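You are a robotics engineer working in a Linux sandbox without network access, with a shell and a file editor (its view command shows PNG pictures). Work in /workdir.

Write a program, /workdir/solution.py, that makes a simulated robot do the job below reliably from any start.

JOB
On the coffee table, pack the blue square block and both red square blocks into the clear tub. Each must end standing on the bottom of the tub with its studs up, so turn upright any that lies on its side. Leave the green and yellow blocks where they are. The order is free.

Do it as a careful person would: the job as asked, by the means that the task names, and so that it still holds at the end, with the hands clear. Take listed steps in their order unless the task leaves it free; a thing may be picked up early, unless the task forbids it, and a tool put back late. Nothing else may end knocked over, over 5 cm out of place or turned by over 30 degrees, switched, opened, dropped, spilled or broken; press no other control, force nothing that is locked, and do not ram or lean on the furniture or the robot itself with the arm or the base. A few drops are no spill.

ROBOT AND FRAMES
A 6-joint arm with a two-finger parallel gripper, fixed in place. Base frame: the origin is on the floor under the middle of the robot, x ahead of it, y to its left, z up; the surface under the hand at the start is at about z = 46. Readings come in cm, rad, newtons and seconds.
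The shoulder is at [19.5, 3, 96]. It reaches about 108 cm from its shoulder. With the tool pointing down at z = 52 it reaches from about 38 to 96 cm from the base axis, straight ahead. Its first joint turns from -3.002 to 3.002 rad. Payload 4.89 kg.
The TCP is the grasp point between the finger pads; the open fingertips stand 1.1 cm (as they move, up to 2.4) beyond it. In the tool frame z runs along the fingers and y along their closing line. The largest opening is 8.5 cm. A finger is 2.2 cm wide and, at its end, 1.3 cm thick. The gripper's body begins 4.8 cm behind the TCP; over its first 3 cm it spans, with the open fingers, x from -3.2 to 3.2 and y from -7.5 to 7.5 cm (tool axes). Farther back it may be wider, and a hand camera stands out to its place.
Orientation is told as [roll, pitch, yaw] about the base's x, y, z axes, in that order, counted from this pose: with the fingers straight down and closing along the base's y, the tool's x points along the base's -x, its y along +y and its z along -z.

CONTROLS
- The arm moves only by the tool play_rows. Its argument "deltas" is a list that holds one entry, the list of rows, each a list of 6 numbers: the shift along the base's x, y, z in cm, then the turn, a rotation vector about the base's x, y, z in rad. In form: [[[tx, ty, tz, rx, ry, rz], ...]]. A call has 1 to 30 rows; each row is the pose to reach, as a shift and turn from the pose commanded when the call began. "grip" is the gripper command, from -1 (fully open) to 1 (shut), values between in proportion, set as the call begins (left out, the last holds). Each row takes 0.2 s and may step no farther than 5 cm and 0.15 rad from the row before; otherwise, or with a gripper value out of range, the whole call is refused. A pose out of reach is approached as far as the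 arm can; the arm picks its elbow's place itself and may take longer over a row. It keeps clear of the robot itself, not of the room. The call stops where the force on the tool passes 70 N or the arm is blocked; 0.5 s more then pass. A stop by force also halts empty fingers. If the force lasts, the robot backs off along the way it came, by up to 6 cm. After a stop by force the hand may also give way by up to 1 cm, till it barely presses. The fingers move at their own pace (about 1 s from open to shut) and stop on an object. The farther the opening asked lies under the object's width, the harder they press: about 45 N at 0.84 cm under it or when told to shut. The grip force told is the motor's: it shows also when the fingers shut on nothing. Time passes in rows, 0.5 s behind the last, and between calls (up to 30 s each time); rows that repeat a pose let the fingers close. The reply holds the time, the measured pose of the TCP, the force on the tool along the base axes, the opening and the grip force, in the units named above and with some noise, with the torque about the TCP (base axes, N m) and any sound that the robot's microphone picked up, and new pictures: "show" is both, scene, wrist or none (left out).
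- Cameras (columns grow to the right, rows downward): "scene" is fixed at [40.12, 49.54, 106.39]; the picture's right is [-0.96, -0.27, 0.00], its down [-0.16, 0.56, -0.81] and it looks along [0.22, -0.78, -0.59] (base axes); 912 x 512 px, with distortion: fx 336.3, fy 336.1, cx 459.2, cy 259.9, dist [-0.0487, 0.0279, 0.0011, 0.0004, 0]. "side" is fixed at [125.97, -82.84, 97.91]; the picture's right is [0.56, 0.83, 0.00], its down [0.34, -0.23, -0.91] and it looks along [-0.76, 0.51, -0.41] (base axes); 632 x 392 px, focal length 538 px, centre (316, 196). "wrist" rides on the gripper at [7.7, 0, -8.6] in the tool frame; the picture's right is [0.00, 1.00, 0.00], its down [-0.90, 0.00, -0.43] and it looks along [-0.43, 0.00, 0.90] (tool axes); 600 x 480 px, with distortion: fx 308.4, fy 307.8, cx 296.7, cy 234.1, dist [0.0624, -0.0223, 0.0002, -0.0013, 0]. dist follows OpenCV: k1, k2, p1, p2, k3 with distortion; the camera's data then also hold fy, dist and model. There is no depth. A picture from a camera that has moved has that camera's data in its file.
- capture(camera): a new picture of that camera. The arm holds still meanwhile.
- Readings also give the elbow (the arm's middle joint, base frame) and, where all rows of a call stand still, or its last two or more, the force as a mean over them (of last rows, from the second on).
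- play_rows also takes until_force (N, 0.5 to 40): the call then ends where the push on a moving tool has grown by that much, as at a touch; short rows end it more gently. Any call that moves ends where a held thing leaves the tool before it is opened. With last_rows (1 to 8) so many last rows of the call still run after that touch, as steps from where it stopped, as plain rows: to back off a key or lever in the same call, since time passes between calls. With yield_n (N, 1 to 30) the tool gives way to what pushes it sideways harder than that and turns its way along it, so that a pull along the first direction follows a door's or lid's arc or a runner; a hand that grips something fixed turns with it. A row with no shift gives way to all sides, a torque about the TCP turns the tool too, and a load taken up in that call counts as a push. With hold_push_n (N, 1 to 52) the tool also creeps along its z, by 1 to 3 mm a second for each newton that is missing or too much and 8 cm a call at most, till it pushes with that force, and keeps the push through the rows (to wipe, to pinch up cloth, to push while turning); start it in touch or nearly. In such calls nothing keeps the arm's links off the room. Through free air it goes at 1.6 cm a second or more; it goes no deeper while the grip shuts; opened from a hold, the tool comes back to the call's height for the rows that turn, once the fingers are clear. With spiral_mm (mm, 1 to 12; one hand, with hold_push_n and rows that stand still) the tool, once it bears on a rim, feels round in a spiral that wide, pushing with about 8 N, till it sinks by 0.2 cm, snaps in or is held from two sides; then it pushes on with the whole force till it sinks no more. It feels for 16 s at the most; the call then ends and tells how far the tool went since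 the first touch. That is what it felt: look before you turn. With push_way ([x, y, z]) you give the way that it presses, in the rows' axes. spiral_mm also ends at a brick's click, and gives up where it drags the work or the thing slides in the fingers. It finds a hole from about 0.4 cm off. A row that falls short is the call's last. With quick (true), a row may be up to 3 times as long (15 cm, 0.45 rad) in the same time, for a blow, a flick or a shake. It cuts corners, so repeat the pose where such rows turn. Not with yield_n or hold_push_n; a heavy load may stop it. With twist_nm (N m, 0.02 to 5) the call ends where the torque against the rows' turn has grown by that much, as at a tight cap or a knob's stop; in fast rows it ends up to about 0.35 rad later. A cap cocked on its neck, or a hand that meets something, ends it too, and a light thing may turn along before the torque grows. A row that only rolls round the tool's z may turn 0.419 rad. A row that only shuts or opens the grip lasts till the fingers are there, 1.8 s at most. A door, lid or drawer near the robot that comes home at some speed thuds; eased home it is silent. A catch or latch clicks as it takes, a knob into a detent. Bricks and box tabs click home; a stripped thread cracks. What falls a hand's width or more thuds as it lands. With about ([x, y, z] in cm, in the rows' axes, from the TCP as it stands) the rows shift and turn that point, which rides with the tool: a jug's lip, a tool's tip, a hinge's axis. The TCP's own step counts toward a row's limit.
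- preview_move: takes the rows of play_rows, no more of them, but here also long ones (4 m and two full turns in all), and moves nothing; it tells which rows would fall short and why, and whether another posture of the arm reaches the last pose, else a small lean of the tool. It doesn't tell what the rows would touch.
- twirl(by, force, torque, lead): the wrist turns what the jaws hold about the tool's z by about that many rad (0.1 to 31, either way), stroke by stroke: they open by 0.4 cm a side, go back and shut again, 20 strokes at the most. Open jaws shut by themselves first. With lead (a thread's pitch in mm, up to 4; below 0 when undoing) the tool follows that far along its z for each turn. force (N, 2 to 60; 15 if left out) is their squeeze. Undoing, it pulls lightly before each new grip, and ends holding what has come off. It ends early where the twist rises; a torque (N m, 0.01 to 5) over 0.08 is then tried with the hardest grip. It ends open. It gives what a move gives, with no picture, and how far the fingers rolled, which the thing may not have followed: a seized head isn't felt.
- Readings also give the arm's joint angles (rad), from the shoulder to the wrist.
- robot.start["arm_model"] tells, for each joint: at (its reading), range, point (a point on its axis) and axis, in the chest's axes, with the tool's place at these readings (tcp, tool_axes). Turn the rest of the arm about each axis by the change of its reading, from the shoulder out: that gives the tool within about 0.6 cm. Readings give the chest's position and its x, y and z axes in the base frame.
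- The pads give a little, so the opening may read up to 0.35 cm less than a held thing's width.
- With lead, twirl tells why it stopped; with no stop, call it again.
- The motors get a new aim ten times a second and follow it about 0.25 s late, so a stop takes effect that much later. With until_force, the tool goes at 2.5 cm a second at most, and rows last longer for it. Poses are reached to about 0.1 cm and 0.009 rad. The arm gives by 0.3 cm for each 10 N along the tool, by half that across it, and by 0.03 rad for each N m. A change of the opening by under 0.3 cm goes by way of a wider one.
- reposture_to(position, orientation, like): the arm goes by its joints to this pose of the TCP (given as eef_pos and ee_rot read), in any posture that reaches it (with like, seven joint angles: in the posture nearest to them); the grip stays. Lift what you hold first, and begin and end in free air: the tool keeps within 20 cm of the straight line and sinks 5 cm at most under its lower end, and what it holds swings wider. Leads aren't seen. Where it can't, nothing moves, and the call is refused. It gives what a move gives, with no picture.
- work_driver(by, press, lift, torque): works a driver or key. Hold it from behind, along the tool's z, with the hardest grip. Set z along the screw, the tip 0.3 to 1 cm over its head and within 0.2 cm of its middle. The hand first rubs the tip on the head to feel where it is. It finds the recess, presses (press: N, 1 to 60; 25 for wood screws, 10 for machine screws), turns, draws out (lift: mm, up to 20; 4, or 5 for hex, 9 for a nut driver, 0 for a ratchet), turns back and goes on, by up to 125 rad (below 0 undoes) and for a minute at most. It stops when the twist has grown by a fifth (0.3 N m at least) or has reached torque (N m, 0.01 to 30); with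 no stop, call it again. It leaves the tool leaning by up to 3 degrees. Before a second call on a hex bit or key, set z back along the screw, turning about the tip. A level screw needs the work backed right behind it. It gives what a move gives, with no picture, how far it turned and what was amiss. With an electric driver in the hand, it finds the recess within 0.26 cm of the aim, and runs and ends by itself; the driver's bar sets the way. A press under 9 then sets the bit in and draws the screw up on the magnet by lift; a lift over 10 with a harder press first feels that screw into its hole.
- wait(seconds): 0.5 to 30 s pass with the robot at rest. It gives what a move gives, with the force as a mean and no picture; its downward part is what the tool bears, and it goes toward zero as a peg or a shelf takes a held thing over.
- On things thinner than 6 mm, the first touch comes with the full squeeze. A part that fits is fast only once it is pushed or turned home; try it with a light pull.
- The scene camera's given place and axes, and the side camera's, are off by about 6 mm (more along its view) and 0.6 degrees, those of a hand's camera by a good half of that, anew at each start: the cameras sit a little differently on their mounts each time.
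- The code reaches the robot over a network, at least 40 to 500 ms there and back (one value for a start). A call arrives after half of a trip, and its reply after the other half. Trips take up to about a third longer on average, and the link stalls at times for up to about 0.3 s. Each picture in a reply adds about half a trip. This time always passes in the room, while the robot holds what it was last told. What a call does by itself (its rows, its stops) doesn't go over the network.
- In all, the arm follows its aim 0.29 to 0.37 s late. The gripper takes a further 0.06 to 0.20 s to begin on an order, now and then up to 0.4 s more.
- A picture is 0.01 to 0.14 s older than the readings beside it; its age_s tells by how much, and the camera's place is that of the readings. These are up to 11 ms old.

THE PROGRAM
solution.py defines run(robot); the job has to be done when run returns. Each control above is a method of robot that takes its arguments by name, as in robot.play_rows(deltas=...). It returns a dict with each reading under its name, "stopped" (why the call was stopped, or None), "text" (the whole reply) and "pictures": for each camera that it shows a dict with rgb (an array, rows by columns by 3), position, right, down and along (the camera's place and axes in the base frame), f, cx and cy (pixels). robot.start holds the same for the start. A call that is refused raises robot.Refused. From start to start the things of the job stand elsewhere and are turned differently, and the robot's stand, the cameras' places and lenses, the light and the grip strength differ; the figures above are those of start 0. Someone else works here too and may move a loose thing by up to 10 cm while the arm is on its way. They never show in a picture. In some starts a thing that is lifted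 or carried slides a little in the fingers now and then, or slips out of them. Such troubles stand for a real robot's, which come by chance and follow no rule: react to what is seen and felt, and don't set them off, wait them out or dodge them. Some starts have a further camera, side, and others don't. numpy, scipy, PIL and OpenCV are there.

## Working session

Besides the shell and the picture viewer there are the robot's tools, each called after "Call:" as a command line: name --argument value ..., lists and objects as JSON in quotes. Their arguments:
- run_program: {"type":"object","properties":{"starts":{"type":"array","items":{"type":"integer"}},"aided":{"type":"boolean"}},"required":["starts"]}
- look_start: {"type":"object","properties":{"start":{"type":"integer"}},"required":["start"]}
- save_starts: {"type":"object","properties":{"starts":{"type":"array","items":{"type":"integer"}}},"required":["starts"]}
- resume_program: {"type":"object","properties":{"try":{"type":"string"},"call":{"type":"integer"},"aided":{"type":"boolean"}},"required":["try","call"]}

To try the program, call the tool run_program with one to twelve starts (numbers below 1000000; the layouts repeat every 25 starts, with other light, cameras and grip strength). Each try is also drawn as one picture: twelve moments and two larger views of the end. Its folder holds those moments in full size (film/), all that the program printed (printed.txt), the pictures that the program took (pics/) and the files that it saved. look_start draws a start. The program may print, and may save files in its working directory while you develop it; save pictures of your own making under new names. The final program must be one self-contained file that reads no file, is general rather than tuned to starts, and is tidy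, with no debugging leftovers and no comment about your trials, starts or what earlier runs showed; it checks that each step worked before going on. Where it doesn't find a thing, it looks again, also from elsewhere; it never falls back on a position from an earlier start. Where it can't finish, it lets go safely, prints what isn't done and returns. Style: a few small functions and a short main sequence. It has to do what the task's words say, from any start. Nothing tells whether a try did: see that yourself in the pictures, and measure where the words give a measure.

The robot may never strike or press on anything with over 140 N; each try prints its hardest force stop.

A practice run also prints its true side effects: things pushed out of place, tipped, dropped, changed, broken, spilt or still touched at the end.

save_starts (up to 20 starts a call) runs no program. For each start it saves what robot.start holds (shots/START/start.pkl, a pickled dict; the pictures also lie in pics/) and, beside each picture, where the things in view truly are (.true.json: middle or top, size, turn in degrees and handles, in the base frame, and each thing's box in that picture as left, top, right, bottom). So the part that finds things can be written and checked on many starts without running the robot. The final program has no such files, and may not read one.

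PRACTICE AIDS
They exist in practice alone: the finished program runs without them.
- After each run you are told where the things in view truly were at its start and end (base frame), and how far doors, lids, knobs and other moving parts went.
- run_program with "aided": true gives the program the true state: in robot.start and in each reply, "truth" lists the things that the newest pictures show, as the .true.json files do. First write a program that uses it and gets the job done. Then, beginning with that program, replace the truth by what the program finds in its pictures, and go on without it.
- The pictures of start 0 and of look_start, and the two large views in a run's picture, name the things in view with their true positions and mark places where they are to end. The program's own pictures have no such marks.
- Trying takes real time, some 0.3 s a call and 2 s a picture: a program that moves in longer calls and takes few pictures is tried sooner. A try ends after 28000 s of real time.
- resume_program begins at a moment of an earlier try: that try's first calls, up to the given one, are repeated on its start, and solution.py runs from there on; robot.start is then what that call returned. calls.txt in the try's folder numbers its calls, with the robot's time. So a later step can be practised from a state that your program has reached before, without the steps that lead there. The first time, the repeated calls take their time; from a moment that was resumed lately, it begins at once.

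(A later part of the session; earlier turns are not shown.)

View /workdir/pics/m1.png

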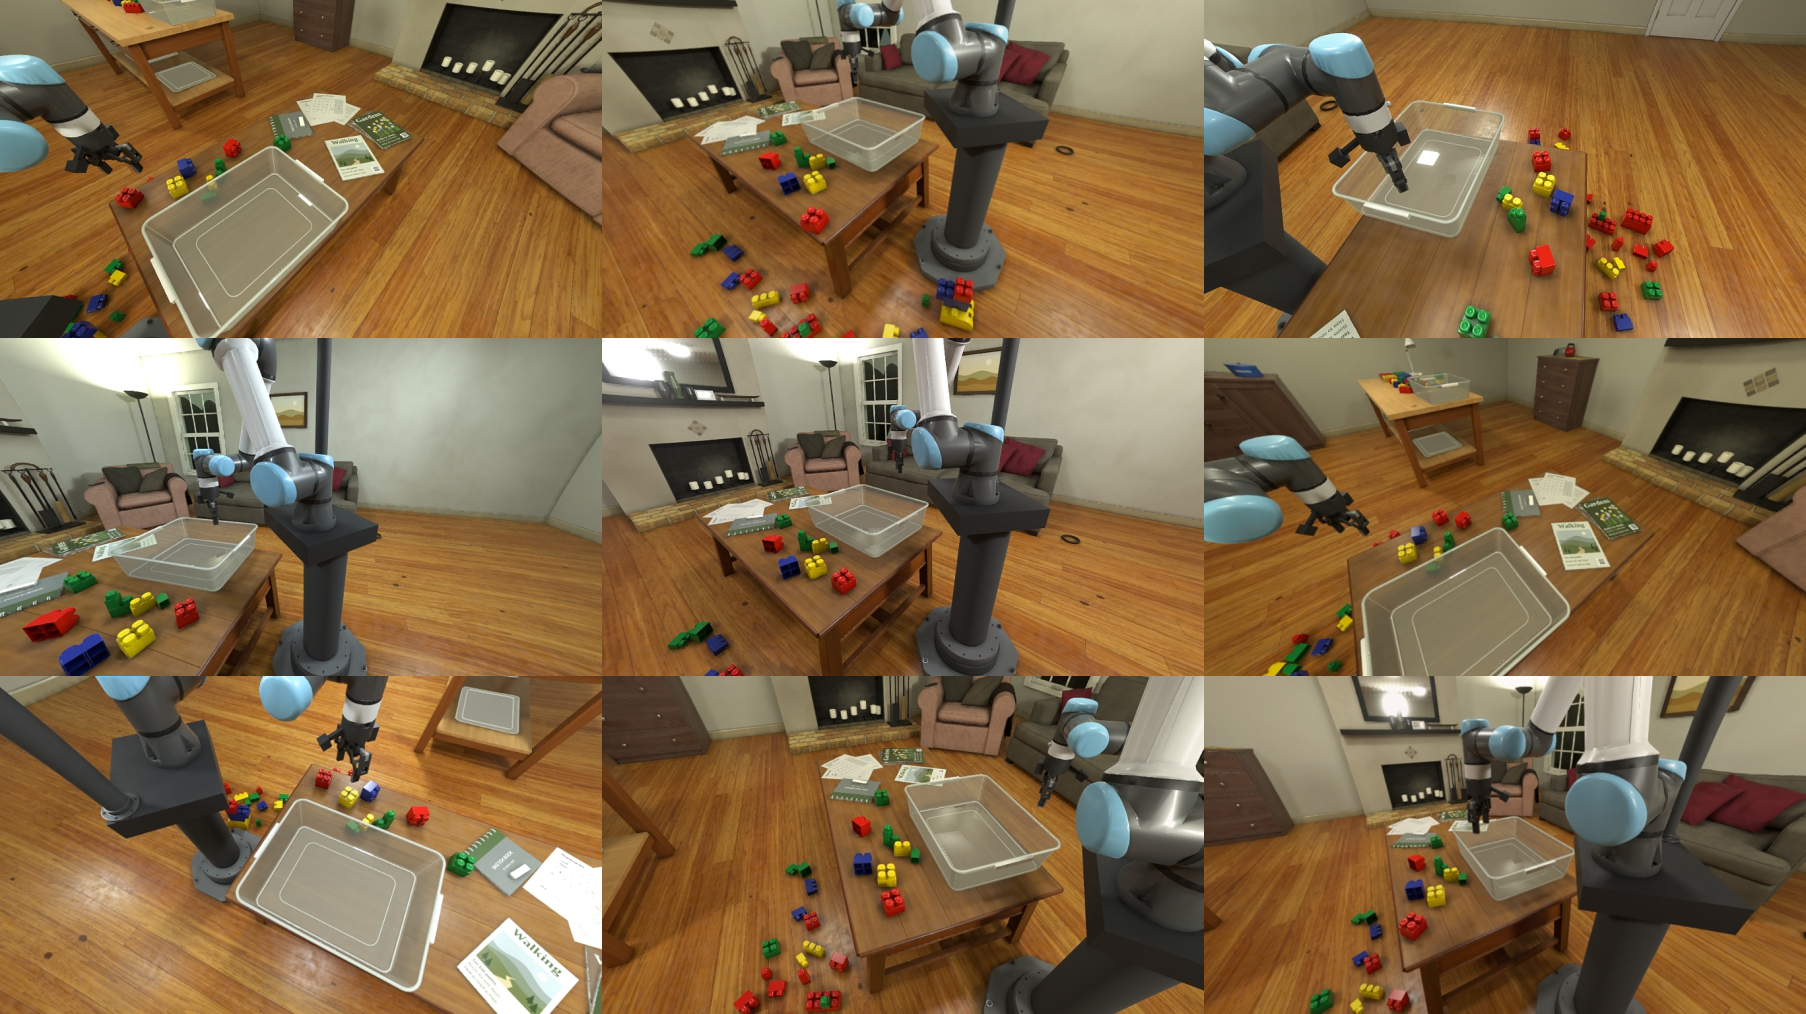

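View /workdir/pics/m2.png

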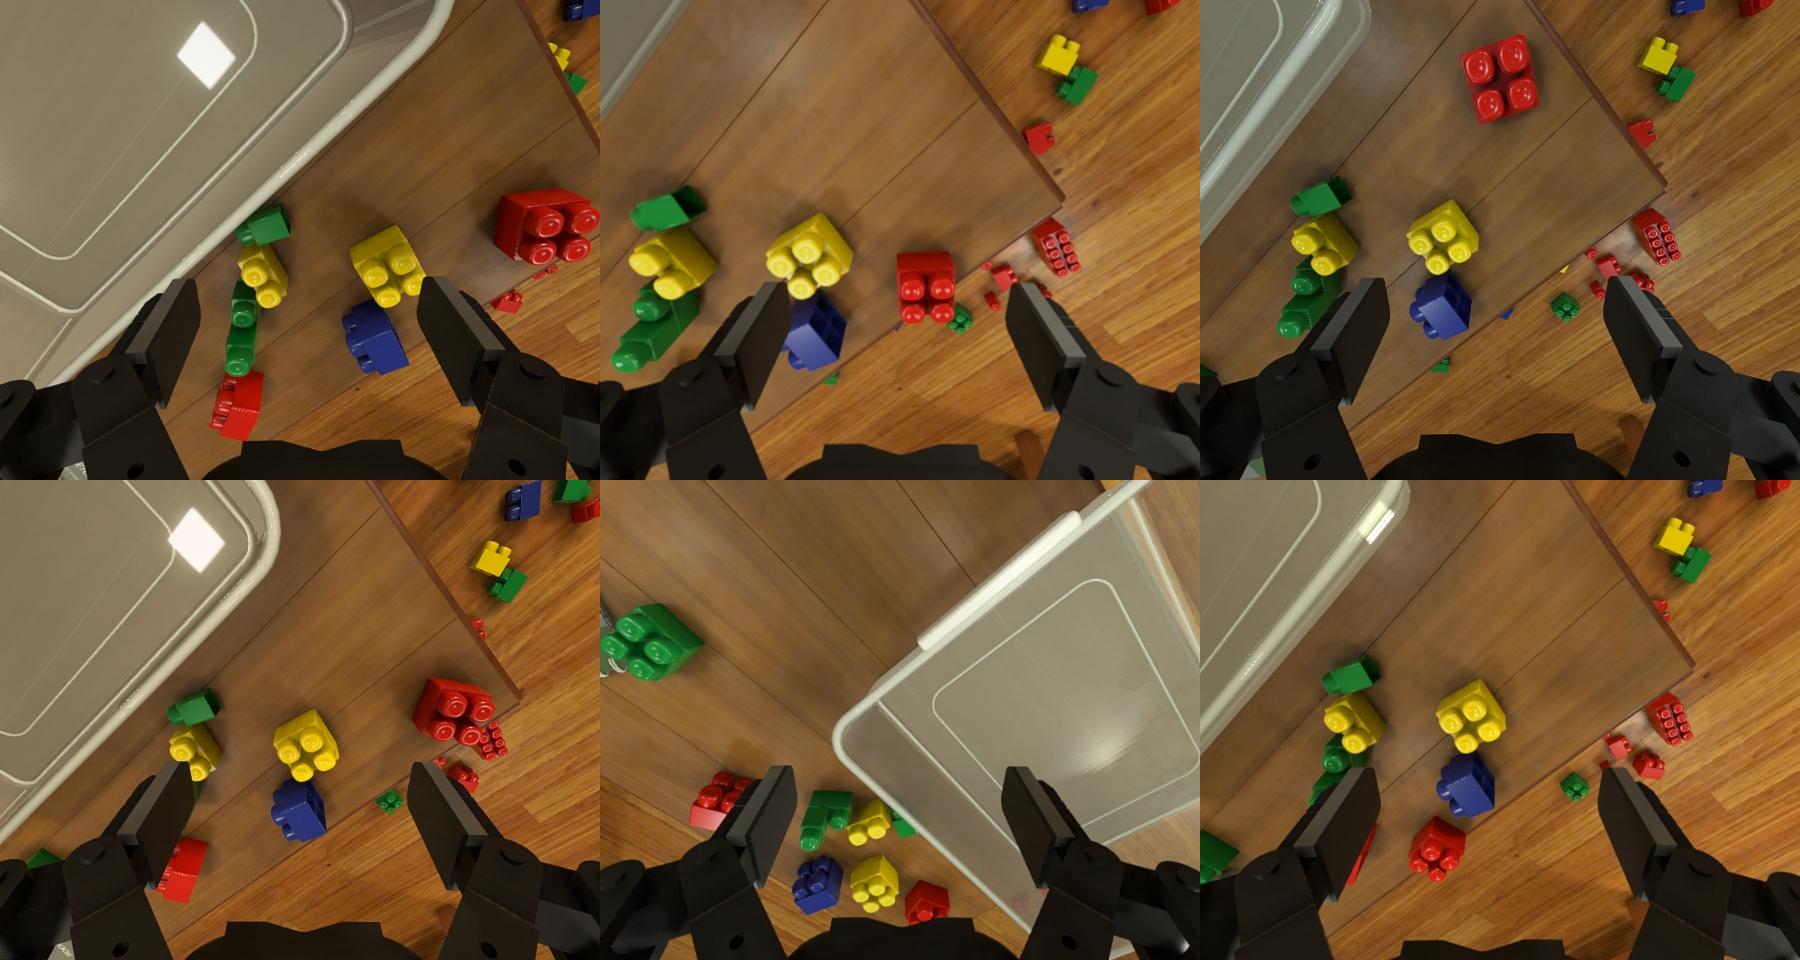

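```bash
mkdir -p /workdir/dev; cd /workdir; cat > dev/base0.py <<'EOF'
import numpy as np, cv2, pickle
from scipy.spatial.transform import Rotation as Rot
UP = np.array([0., 0., 1.])
DOWN_POSE = np.diag([-1., 1., -1.])
def turn(axis, a): return Rot.from_rotvec(np.asarray(axis, float) * a).as_matrix()
class Arm:
    def __init__(self, robot):
        self.robot, self.last = robot, robot.start
        m = robot.start["arm_model"]
        pts = np.array(m["point"]); a = np.array(m["axis"][1]); tcp = np.array(m["tcp"]); z = np.array(m["tool_axes"][2])
        self.base = pts[0] + robot.start["chest position"]
        flat = lambda v: np.linalg.norm(v - a * (v @ a))
        self.upper, self.fore = flat(pts[3] - pts[1]), flat(pts[4] - pts[3])
        self.side = (pts[5] - pts[0]) @ a
        self.tool = (tcp - pts[5]) @ z
        self.link = np.linalg.norm(tcp - self.tool * z - pts[5])
        self.range = np.delete(np.array(m["range"]), 2, 0)
    def ik(self, p, R):
        z = R[:, 2]; w = p - self.tool * z - self.base
        rho = np.hypot(w[0], w[1])
        if rho < 25: return None
        q1 = np.arctan2(w[1], w[0]) - np.arcsin(self.side / rho)
        r = np.array([np.cos(q1), np.sin(q1), 0]); a = np.array([-r[1], r[0], 0])
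        q5 = np.arccos(z @ a); phi = np.arctan2(-z @ r, -z[2])
        d = r * np.cos(phi) - UP * np.sin(phi)
        v = w - self.link * d; x, h = v @ r, v[2]
        c = (x * x + h * h - self.upper ** 2 - self.fore ** 2) / (2 * self.upper * self.fore)
        if abs(c) > 1: return None
        q3 = np.arccos(c); q2 = np.arctan2(x, h) - np.arctan2(self.fore * np.sin(q3), self.upper + self.fore * c)
        q6 = np.arctan2(-R[:, 0] @ np.cross(z, d), -R[:, 0] @ d)
        return np.array([q1, q2, q3, q2 + q3 - phi, q5, q6])
    def rot(self, q):
        return turn(UP, q[0]) @ turn([0, 1, 0], q[1] + q[2] - q[3]) @ turn([-1, 0, 0], q[4] - np.pi / 2) @ turn(-UP, q[5]) @ DOWN_POSE
    @property
    def pose(self):
        return np.array(self.last["eef_pos"], float), Rot.from_euler("xyz", self.last["ee_rot"]).as_matrix() @ DOWN_POSE
    def go(self, p, R, step=4.0, **kw):
        p = np.array(p, float)
        p0, R0 = self.pose; q0, q1 = self.ik(p0, R0), self.ik(p, R)
        if q0 is None: q0 = np.delete(self.last["joint angles"], 2)
        ang = np.abs(self.rot_len(q0, q1))
        n = int(max(np.linalg.norm(p - p0) / step, ang / 0.11)) + 1
        path = []
        for t in np.linspace(0, 1, n + 1)[1:]:
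            path.append((p0 + (p - p0) * t, self.rot(q0 + (q1 - q0) * t)))
        path[-1] = (p, R)
        while path:
            p0, R0 = self.pose
            chunk, path = path[:24], path[24:]
            rows = [[*(a - p0), *Rot.from_matrix(B @ R0.T).as_rotvec()] for a, B in chunk]
            self.last = self.robot.play_rows(deltas=[np.array(rows).tolist()], **kw)
            if self.last["stopped"]:
                print("stopped", self.last["text"]); break
        return self.last
    def rot_len(self, q0, q1):
        Rs = Rot.from_matrix([self.rot(q0 + (q1 - q0) * t) for t in np.linspace(0, 1, 11)])
        return (Rs[1:] * Rs[:-1].inv()).magnitude().max() * 10
    def grip(self, g, **kw):
        self.last = self.robot.play_rows(deltas=[[[0] * 6]], grip=g, **kw)
        return self.last
def tool(yaw, tilt=0.0):
    return turn(UP, yaw) @ turn([0, 1, 0], tilt) @ DOWN_POSE
EOF
cat dev/base0.py > solution.py; cat >> solution.py <<'EOF'
def run(robot):
    arm = Arm(robot)
    print(arm.upper, arm.fore, arm.side, arm.tool, arm.link, arm.ik(*arm.pose), robot.start["joint angles"])
    log = []
    def cap(c):
        r = robot.capture(camera=c); log.append(r); return r
    p, R = arm.pose
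    arm.go([p[0], p[1], 95], R)
    for az in (-55, -25, 5):
        a = np.radians(az)
        r = arm.go([6 + 62 * np.cos(a), 62 * np.sin(a), 100], tool(a))
        print(r["text"], arm.ik(*arm.pose))
        r = cap("wrist")
    print(r["text"], r.keys())
    c = robot.start["pictures"]["side"]
    az = np.arctan2(c["along"][1], c["along"][0])
    pt = c["position"] + c["along"] * 62
    pt[2] = 70
    arm.go([pt[0], pt[1], 90], tool(az - np.pi / 2 - 0.0))
    arm.go(pt, tool(az - np.pi / 2)); cap("side")
    arm.go(pt, tool(az - np.pi)); cap("side")
    r = arm.grip(-0.55); print(r["text"]); cap("side"); cap("wrist")
    print(robot.preview_move(deltas=[[[0, 0, 10, 0, 0, 0], [40, 0, 10, 0, 0, 0]]]))
    print(robot.preview_move(deltas=[[[0, 0, 10, 0, 0, 0], [-10, 0, 10, 0, 0, 0]]]))
    pickle.dump(log, open("log.pkl", "wb"))
EOF
```

```text
(no output)
```

Call:
run_program --starts '[0]' --aided true

```text
start 0: the program ran to its end; ended at 21 s after 17 calls; force stops 0; side effects: none; picture: runs/002_start0/film.png
truly, at the start (base frame, cm): square block middle [77.7, -9.5, 49.3], turned -152.0 degrees; tub top [46.1, -44.1, 46.4], turned -138.0 degrees; square block middle [89.9, -28.4, 49.3], turned 159.0 degrees; square block middle [67.9, 8.5, 48.9], turned 1.0 degrees; table tub middle [46.1, -44.1, 53.1], turned -138.0 degrees
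truly, at the end (base frame, cm): square block middle [77.7, -9.5, 49.3], turned -152.0 degrees; tub top [46.1, -44.1, 46.4], turned -138.0 degrees; square block middle [89.9, -28.4, 49.3], turned 159.0 degrees; square block middle [67.9, 8.5, 48.9], turned 1.0 degrees; square block middle [93.2, -52.6, 48.9], turned -141.0 degrees; one-stud block middle [75.8, -26.1, 52.9], turned 177.0 degrees; two-stud block middle [74.1, -26.0, 48.9], turned 177.0 degrees; two-stud block middle [68.0, -23.4, 48.9], turned -154.0 degrees; table tub middle [46.1, -44.1, 53.1], turned -138.0 degrees; one-stud block middle [62.3, -23.4, 47.6], turned -160.0 degrees; grey notebook cover middle [111.2, -56.3, 46.9], turned to -0.0 degrees (shut 0.0, open 178.0); notebook middle [111.2, -56.3, 46.4], turned -166.0 degrees; eraser middle [112.8, -62.8, 47.7], turned -173.0 degrees; white magazine cover middle [85.8, -87.5, 46.4], turned to -0.0 degrees (shut 0.0, open 178.0); magazine middle [85.8, -87.5, 46.2], turned -168.0 degrees
truly, parts that move: grey notebook cover turns from 0 (shut) to 178 (open) degrees: -0 at the start, -0 to -0 on the way, -0 at the end; white magazine cover turns from 0 (shut) to 178 (open) degrees: -0 at the start, -0 to -0 on the way, -0 at the end
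3], 'now': -0.0, 'shut_open': [0.0, 178.0]}, {'name': 'magazine', 'centre': [85.8, -87.5, 46.2], 'size': [27.5, 20.5, 0.3], 'yaw': -168.0, 'tilt': 0, 'foot_top_z': [46.0, 46.3]}], 'pictures': {}}
{'stopped': None, 'text': 'every row is in reach', 'every row is in reach': '', 'truth': [{'name': 'square block', 'centre': [77.7, -9.5, 49.3], 'size': [6.6, 6.6, 5.8], 'yaw': -152.0, 'tilt': 90, 'foot_top_z': [46.0, 52.6]}, {'name': 'tub', 'top': [46.1, -44.1, 46.4], 'size': [37.7, 49.7], 'yaw': -138.0}, {'name': 'square block', 'centre': [89.9, -28.4, 49.3], 'size': [6.6, 6.6, 5.8], 'yaw': 159.0, 'tilt': 90, 'foot_top_z': [46.0, 52.6]}, {'name': 'square block', 'centre': [67.9, 8.5, 48.9], 'size': [6.6, 6.6, 5.8], 'yaw': 1.0, 'tilt': 0, 'foot_top_z': [46.0, 51.8]}, {'name': 'square block', 'centre': [93.2, -52.6, 48.9], 'size': [6.6, 6.6, 5.8], 'yaw': -141.0, 'tilt': 0, 'foot_top_z': [46.0, 51.8]}, {'name': 'one-stud block', 'centre': [75.8, -26.1, 52.9], 'size': [3.3, 3.3, 5.8], 'yaw': 177.0, 'tilt': 0, 'foot_top_z': [50.0, 55.8]}, {'name': 'two-stud block', 'centre': [74.1, -26.0, 48.9], 'size': [6.6, 3.3, 5.8], 'yaw': 177.0, 'tilt': 0, 'foot_top_z': [46.0, 51.8]}, {'name': 'two-stud block', 'centre': [68.0, -23.4, 48.9], 'size': [6.6, 3.3, 5.8], 'yaw': -154.0, 'tilt': 0, 'foot_top_z': [46.0, 51.8]}, {'name': 'table tub', 'centre': [46.1, -44.1, 53.1], 'size': [43.3, 57.3, 14.3], 'yaw': -138.0, 'tilt': 0, 'foot_top_z': [46.0, 60.3], 'handles': [[27.3, -23.6, 59.2], [64.9, -64.7, 59.2]]}, {'name': 'one-stud block', 'centre': [62.3, -23.4, 47.6], 'size': [3.3, 3.3, 5.8], 'yaw': -160.0, 'tilt': 90, 'foot_top_z': [46.0, 49.3]}, {'name': 'grey notebook cover', 'centre': [111.2, -56.3, 46.9], 'handles': [[113.7, -66.0, 46.9]], 'moves': 'turns', 'axis': [-0.97, -0.24, 0.0], 'pivot':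 [108.8, -46.6, 46.7], 'now': -0.0, 'shut_open': [0.0, 178.0]}, {'name': 'notebook', 'centre': [111.2, -56.3, 46.4], 'size': [22.5, 20.0, 0.7], 'yaw': -166.0, 'tilt': 0, 'foot_top_z': [46.0, 46.7]}, {'name': 'eraser', 'centre': [112.8, -62.8, 47.7], 'size': [8.5, 2.4, 1.1], 'yaw': -173.0, 'tilt': 0, 'foot_top_z': [47.1, 48.2]}, {'name': 'white magazine cover', 'centre': [85.8, -87.5, 46.4], 'handles': [[87.9, -97.5, 46.4]], 'moves': 'turns', 'axis': [-0.98, -0.21, 0.0], 'pivot': [83.7, -77.4, 46.3], 'now': -0.0, 'shut_open': [0.0, 178.0]}, {'name': 'magazine', 'centre': [85.8, -87.5, 46.2], 'size': [27.5, 20.5, 0.3], 'yaw': -168.0, 'tilt': 0, 'foot_top_z': [46.0, 46.3]}], 'pictures': {}}
```

```bash
cd /workdir; ls runs/002_start0 runs/002_start0/pics; cut -c1-260 runs/002_start0/printed.txt | head -70; cat runs/002_start0/calls.txt | cut -c1-200| head -8; python3 -c "
import cv2,numpy as np,glob
f=sorted(glob.glob('runs/002_start0/pics/*wrist.png'));print(f)
ims=[cv2.imread(x) for x in f[-4:-1]]
cv2.imwrite('pics/m1.png',np.hstack(ims))
f=sorted(glob.glob('runs/002_start0/pics/*side.png'));print(f)
ims=[cv2.resize(cv2.imread(x)[:260,190:440],None,fx=2.4,fy=2.4,interpolation=cv2.INTER_CUBIC) for x in f[-3:]]
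cv2.imwrite('pics/m2.png',np.hstack(ims))
"
```

```text
runs/002_start0:
calls.txt
film
film.png
log.pkl
pics
printed.txt
solution.py

runs/002_start0/pics:
000_scene.json
000_scene.png
000_side.json
000_side.png
000_wrist.json
000_wrist.png
003_wrist.json
003_wrist.png
006_wrist.json
006_wrist.png
008_wrist.json
008_wrist.png
012_side.json
012_side.png
015_side.json
015_side.png
017_side.json
017_side.png
018_wrist.json
018_wrist.png
42.5057041266606 39.205919905949344 13.401173 24.2 10.002684639635499 [-1.34992507  0.66821696  1.94726137  2.61547833  1.57079633 -1.34992507] [-1.351, 0.668, 0.0, 1.948, 2.616, 1.571, -1.351]
t: 4.5
eef_pos: [41.32, -50.61, 100.05]
ee_rot: [-0.005, -0.002, -0.96]
ft_force: [-0.1, 0.5, 0.6]
ft_torque: [-0.01, 0.01, 0.03]
width: 8.52
grip_force: 0.1
joint angles: [-1.178, 0.311, 0.0, 1.578, 1.89, 1.574, -0.218]
elbow: [11.25, -11.91, 136.3]
joints allow a turn about the tool's z of: [3.142, -2.793]
chest position: [-0.01, -0.0, 95.97]
chest axes: [[1.0, 0.0, 0.0], [0.0, 1.0, 0.0], [0.0, 0.0, 1.0]] [-1.17843705  0.30957354  1.57861701  1.89122655  1.57524411 -0.2184388 ]
t: 7.1
eef_pos: [62.36, -26.05, 100.17]
ee_rot: [0.004, 0.0, -0.44]
ft_force: [0.5, 0.6, 0.0]
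ft_torque: [-0.02, 0.01, 0.02]
width: 8.52
grip_force: 0.1
joint angles: [-0.651, 0.319, 0.0, 1.564, 1.881, 1.567, -0.211]
elbow: [16.94, -7.42, 136.23]
joints allow a turn about the tool's z of: [3.142, -2.793]
chest position: [-0.01, -0.0, 95.97]
chest axes: [[1.0, 0.0001, 0.0], [-0.0001, 1.0, 0.0], [0.0, 0.0, 1.0]] [-0.65196993  0.31814125  1.56277224  1.88007194  1.56688585 -0.21197158]
t: 9.6
eef_pos: [68.0, 5.32, 99.81]
ee_rot: [0.002, 0.0, 0.092]
ft_force: [0.3, 0.0, 0.5]
ft_torque: [-0.03, 0.01, 0.01]
width: 8.52
grip_force: 0.0
joint angles: [-0.133, 0.325, 0.0, 1.566, 1.888, 1.569, -0.223]
elbow: [19.86, -1.13, 136.6]
joints allow a turn about the tool's z of: [3.142, -2.793]
chest position: [-0.01, 0.01, 95.97]
chest axes: [[1.0, 0.0001, 0.0], [-0.0001, 1.0, 0.0], [0.0, 0.0, 1.0]] [-0.1322151   0.32400619  1.56455424  1.88811575  1.56884639 -0.22421554]
taken dict_keys(['stopped', 'text', 'taken', 'truth', 'pictures'])
t: 20.6
eef_pos: [79.05, -51.37, 69.92]
ee_rot: [0.0, 0.002, -0.59]
ft_force: [0.3, -0.6, -0.1]
mean force: [-0.15, 0.15, 0.04]
ft_torque: [0.04, 0.04, 0.0]
width: 6.62
grip_force: 0.0
joint angles: [-0.763, 1.319, 0.0, 0.574, 1.89, 1.571, -0.175]
elbow: [36.13, -28.13, 106.59]
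joints allow a turn about the tool's z of: [3.142, -2.793]
chest position: [-0.01, -0.0, 95.97]
chest axes: [[1.0, 0.0, 0.0], [0.0, 1.0, 0.0], [0.0, 0.0, 1.0]]
{'stopped': None, 'text': 'would fall short: row 2 (row 2: joint 3 at its end (1 is at the shoulder); short by 36.3 cm and 0.0 rad; no clear posture reaches the last pose from here)', 'would fall short': 'row 2 (row 2: joint 3 at its end (1 is at the shoulder)
{'stopped': None, 'text': 'every row is in reach', 'every row is in reach': '', 'truth': [{'name': 'square block', 'centre': [77.7, -9.5, 49.3], 'size': [6.6, 6.6, 5.8], 'yaw': -152.0, 'tilt': 90, 'foot_top_z': [46.0, 52.6]}, {'name': 'tub', 'top': [46.1, -44.
1 2.0 s play_rows
2 4.5 s play_rows
3 4.6 s capture
4 7.1 s play_rows
5 7.2 s capture
6 9.6 s play_rows
7 9.6 s capture
8 13.4 s play_rows
['runs/002_start0/pics/000_wrist.png', 'runs/002_start0/pics/003_wrist.png', 'runs/002_start0/pics/006_wrist.png', 'runs/002_start0/pics/008_wrist.png', 'runs/002_start0/pics/018_wrist.png']
['runs/002_start0/pics/000_side.png', 'runs/002_start0/pics/012_side.png', 'runs/002_start0/pics/015_side.png', 'runs/002_start0/pics/017_side.png']
```

View /workdir/pics/m1.png

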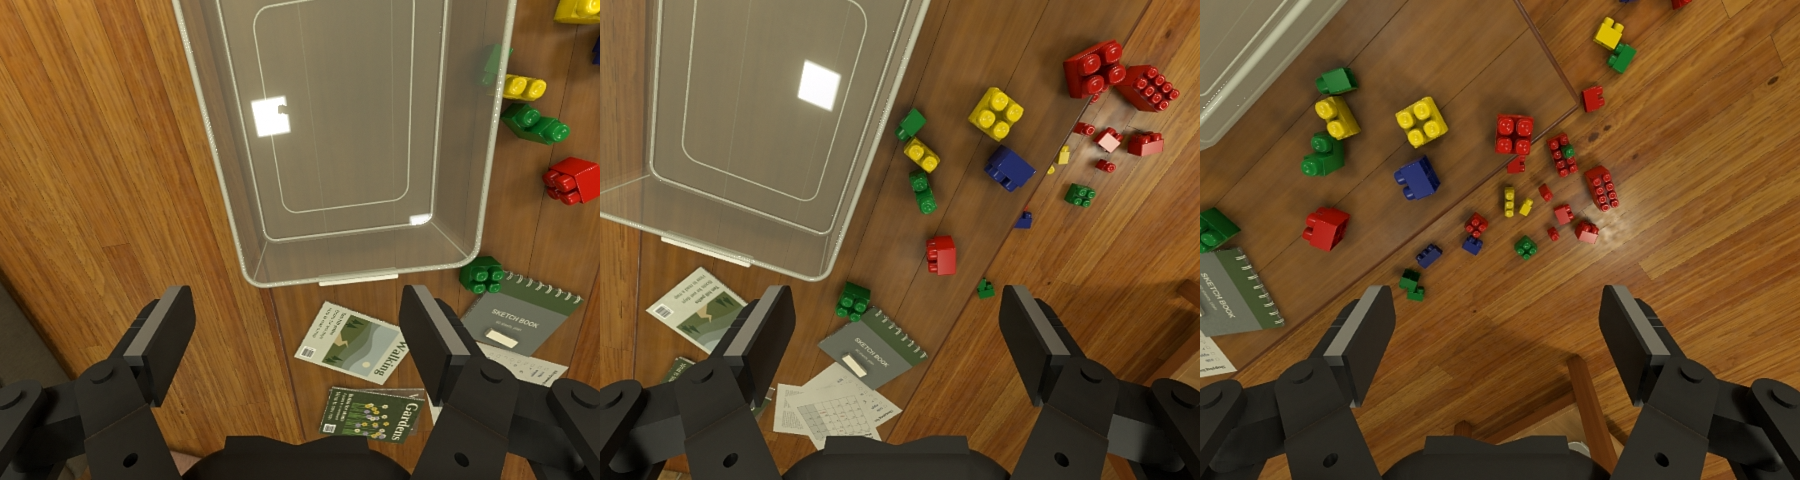

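View /workdir/pics/m2.png

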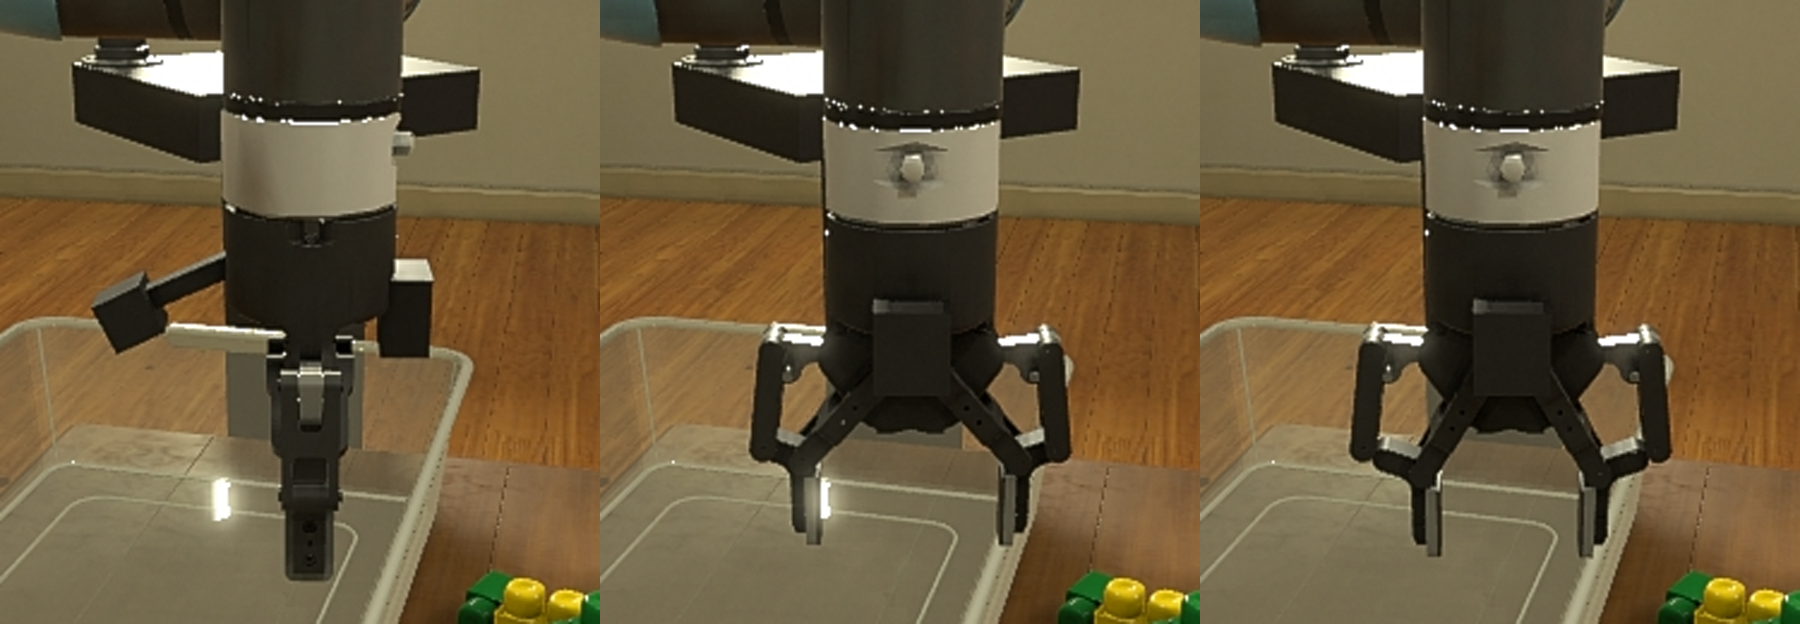

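```bash
cd /workdir; cat > dev/geo.py <<'EOF'
import pickle,numpy as np,sys
sys.path.insert(0,'dev')
from base0 import *
log=pickle.load(open('runs/002_start0/log.pkl','rb'))
c=log[3]['pictures']['side']
def bp(u,v,p,R,ax):
    u=u/2.4+190-.3; v=v/2.4-.3
    d=c['along']+c['right']*(u-c['cx'])/c['f']+c['down']*(v-c['cy'])/c['f']
    o=R.T@(c['position']-p); d=R.T@d
    return np.round(o-d*o[ax]/d[ax],1)
p=np.array([79.05,-51.37,69.92])
R=tool(-0.59-np.pi/2)
for R in (tool(np.arctan2(.5073,-.7602)-np.pi/2),):
  for n,uv in dict(tip=(309,575),camA=(93,312),camB=(116,352),camC=(166,328),camD=(143,275),brk=(226,262),boxA=(433,352),boxB=(432,270),boxC=(385,352),cylL=(224,200),cylR=(397,200),knob=(414,143),kn1=(270,400),kn2=(350,400),f1=(280,490),f2=(341,490)).items(): print(n,bp(*uv,p,R,1))
R=tool(-0.59)
for n,uv in dict(tipL=(820,542),tipR=(1000,542),fo=(793,525),fo2=(793,475),pad0=(815,478),knL=(751,450),knR=(1070,450),knT=(760,335),palm=(910,430),ik=(850,425),ik2=(822,452),boxL=(874,390),boxR=(950,390)).items(): print(n,bp(uv[0]-600,uv[1],p,R,0))
for n,uv in dict(tipL=(1441,553),tipR=(1580,553),fo=(1413,535),pad0=(1436,488),knL=(1350,452),knR=(1670,452),ik=(1465,420),ik2=(1440,465)).items(): print(n,bp(uv[0]-1200,uv[1],p,R,0))
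EOF
python3 dev/geo.py; grep -o "'would fall short.*'truth" runs/002_start0/printed.txt | cut -c1-300
```

```text
tip [-0.2 -0.   2.7]
camA [  9.7   0.  -10.8]
camB [ 8.7  0.  -8.9]
camC [  6.4   0.  -10. ]
camD [  7.3   0.  -12.5]
brk [  3.6   0.  -13.1]
boxA [-5.8  0.  -8.9]
boxB [ -5.6   0.  -12.7]
boxC [-3.6  0.  -8.9]
cylL [  3.6   0.  -15.9]
cylR [ -4.    0.  -15.9]
knob [ -4.6   0.  -18.3]
kn1 [ 1.7  0.  -6.5]
kn2 [-2.1  0.  -6.5]
f1 [ 1.2  0.  -1.9]
f2 [-1.7  0.  -1.9]
tipL [ 0.  -4.2  0.9]
tipR [0.  4.6 0.9]
fo [ 0.  -5.5 -0. ]
fo2 [ 0.  -5.4 -2.7]
pad0 [ 0.  -4.4 -2.5]
knL [ 0.  -7.4 -4. ]
knR [ 0.   7.8 -4. ]
knT [ 0.  -6.7 -9.7]
palm [ 0.   0.2 -5. ]
ik [ 0.  -2.6 -5.3]
ik2 [ 0.  -4.  -3.9]
boxL [ 0.  -1.5 -7. ]
boxR [ 0.  2. -7.]
tipL [ 0.  -3.2  1.5]
tipR [0.  3.7 1.5]
fo [ 0.  -4.5  0.5]
pad0 [ 0.  -3.4 -2. ]
knL [ 0.  -7.4 -3.9]
knR [ 0.   7.8 -3.9]
ik [-0.  -1.9 -5.5]
ik2 [ 0.  -3.1 -3.2]
'would fall short: row 2 (row 2: joint 3 at its end (1 is at the shoulder); short by 36.3 cm and 0.0 rad; no clear posture reaches the last pose from here)', 'would fall short': 'row 2 (row 2: joint 3 at its end (1 is at the shoulder); short by 36.3 cm and 0.0 rad; no clear posture reaches the last 
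```

```bash
cd /workdir; cat > dev/tubdim.py <<'EOF'
import pickle,numpy as np,sys,cv2
log=pickle.load(open('runs/002_start0/log.pkl','rb'))
def ortho(c,z,cen,yaw,res=0.1):
    u,v=np.meshgrid(np.arange(-25,25,res),np.arange(-32,32,res))
    cs,sn=np.cos(yaw),np.sin(yaw)
    P=np.stack([cen[0]+cs*u-sn*v,cen[1]+sn*u+cs*v,u*0+z],-1)-c['position']
    K=np.array([[c['f'],0,c['cx']],[0,c.get('fy',c['f']),c['cy']],[0,0,1]])
    im=cv2.undistort(c['rgb'],K,np.array(c.get('dist',[0,0,0,0,0.])))
    d=P@c['along']
    o=cv2.remap(im,(K[0,0]*(P@c['right'])/d+K[0,2]).astype('f'),(K[1,1]*(P@c['down'])/d+K[1,2]).astype('f'),cv2.INTER_LINEAR)[...,::-1].copy()
    for k in range(-30,31,5):
        cv2.line(o,(250+k*10,310),(250+k*10,330),(0,0,255));cv2.line(o,(240,320+k*10),(260,320+k*10),(0,0,255))
    return o
cs=[log[0]['pictures']['wrist'],pickle.load(open('shots/0/start.pkl','rb'))['pictures']['wrist']]
cv2.imwrite('pics/m1.png',np.hstack([ortho(c,z,(46.1,-44.1),np.radians(-138)) for z in (59.9,46.3) for c in cs]))
EOF
python3 dev/tubdim.py
```

```text
(no output)
```

View /workdir/pics/m1.png

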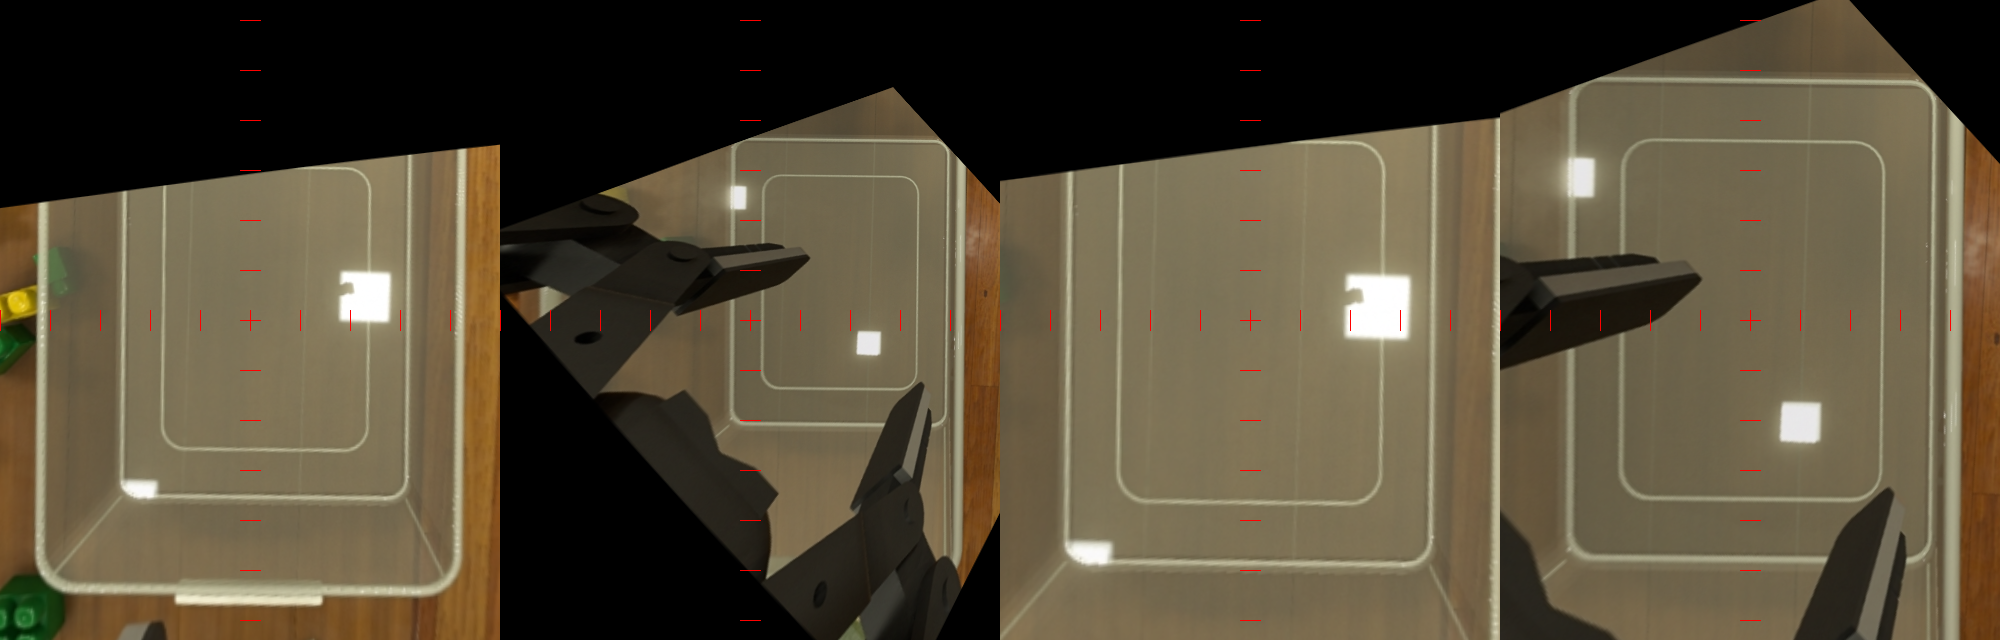

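```bash
cd /workdir; cat > dev/col.py <<'EOF'
import pickle,numpy as np,sys,cv2
ims=[pickle.load(open(f'shots/{i}/start.pkl','rb'))['pictures']['wrist']['rgb'] for i in range(15)]
log=pickle.load(open('runs/002_start0/log.pkl','rb'))
ims+=[l['pictures']['wrist']['rgb'] for l in log[:3]]
H=np.zeros((256,360))
for im in ims:
    h=cv2.cvtColor(cv2.GaussianBlur(im,(0,0),.7).astype('f')/255,cv2.COLOR_RGB2HSV)
    m=h[...,2]>.12
    H+=np.histogram2d(h[...,1][m]*255,(h[...,0][m]+60)%360,[256,360],[[0,256],[0,360]])[0]
o=cv2.applyColorMap((np.log1p(H)/np.log1p(H.max())*255).astype('u1'),cv2.COLORMAP_JET)
o=cv2.resize(o,None,fx=4,fy=2,interpolation=cv2.INTER_NEAREST)
for k in range(0,360,10):
    cv2.line(o,(k*4,0),(k*4,8),(255,255,255)); cv2.putText(o,str(k-60),(k*4-10,22),0,.35,(255,255,255))
cv2.imwrite('pics/m1.png',o)
EOF
python3 dev/col.py
```

```text
(no output)
```

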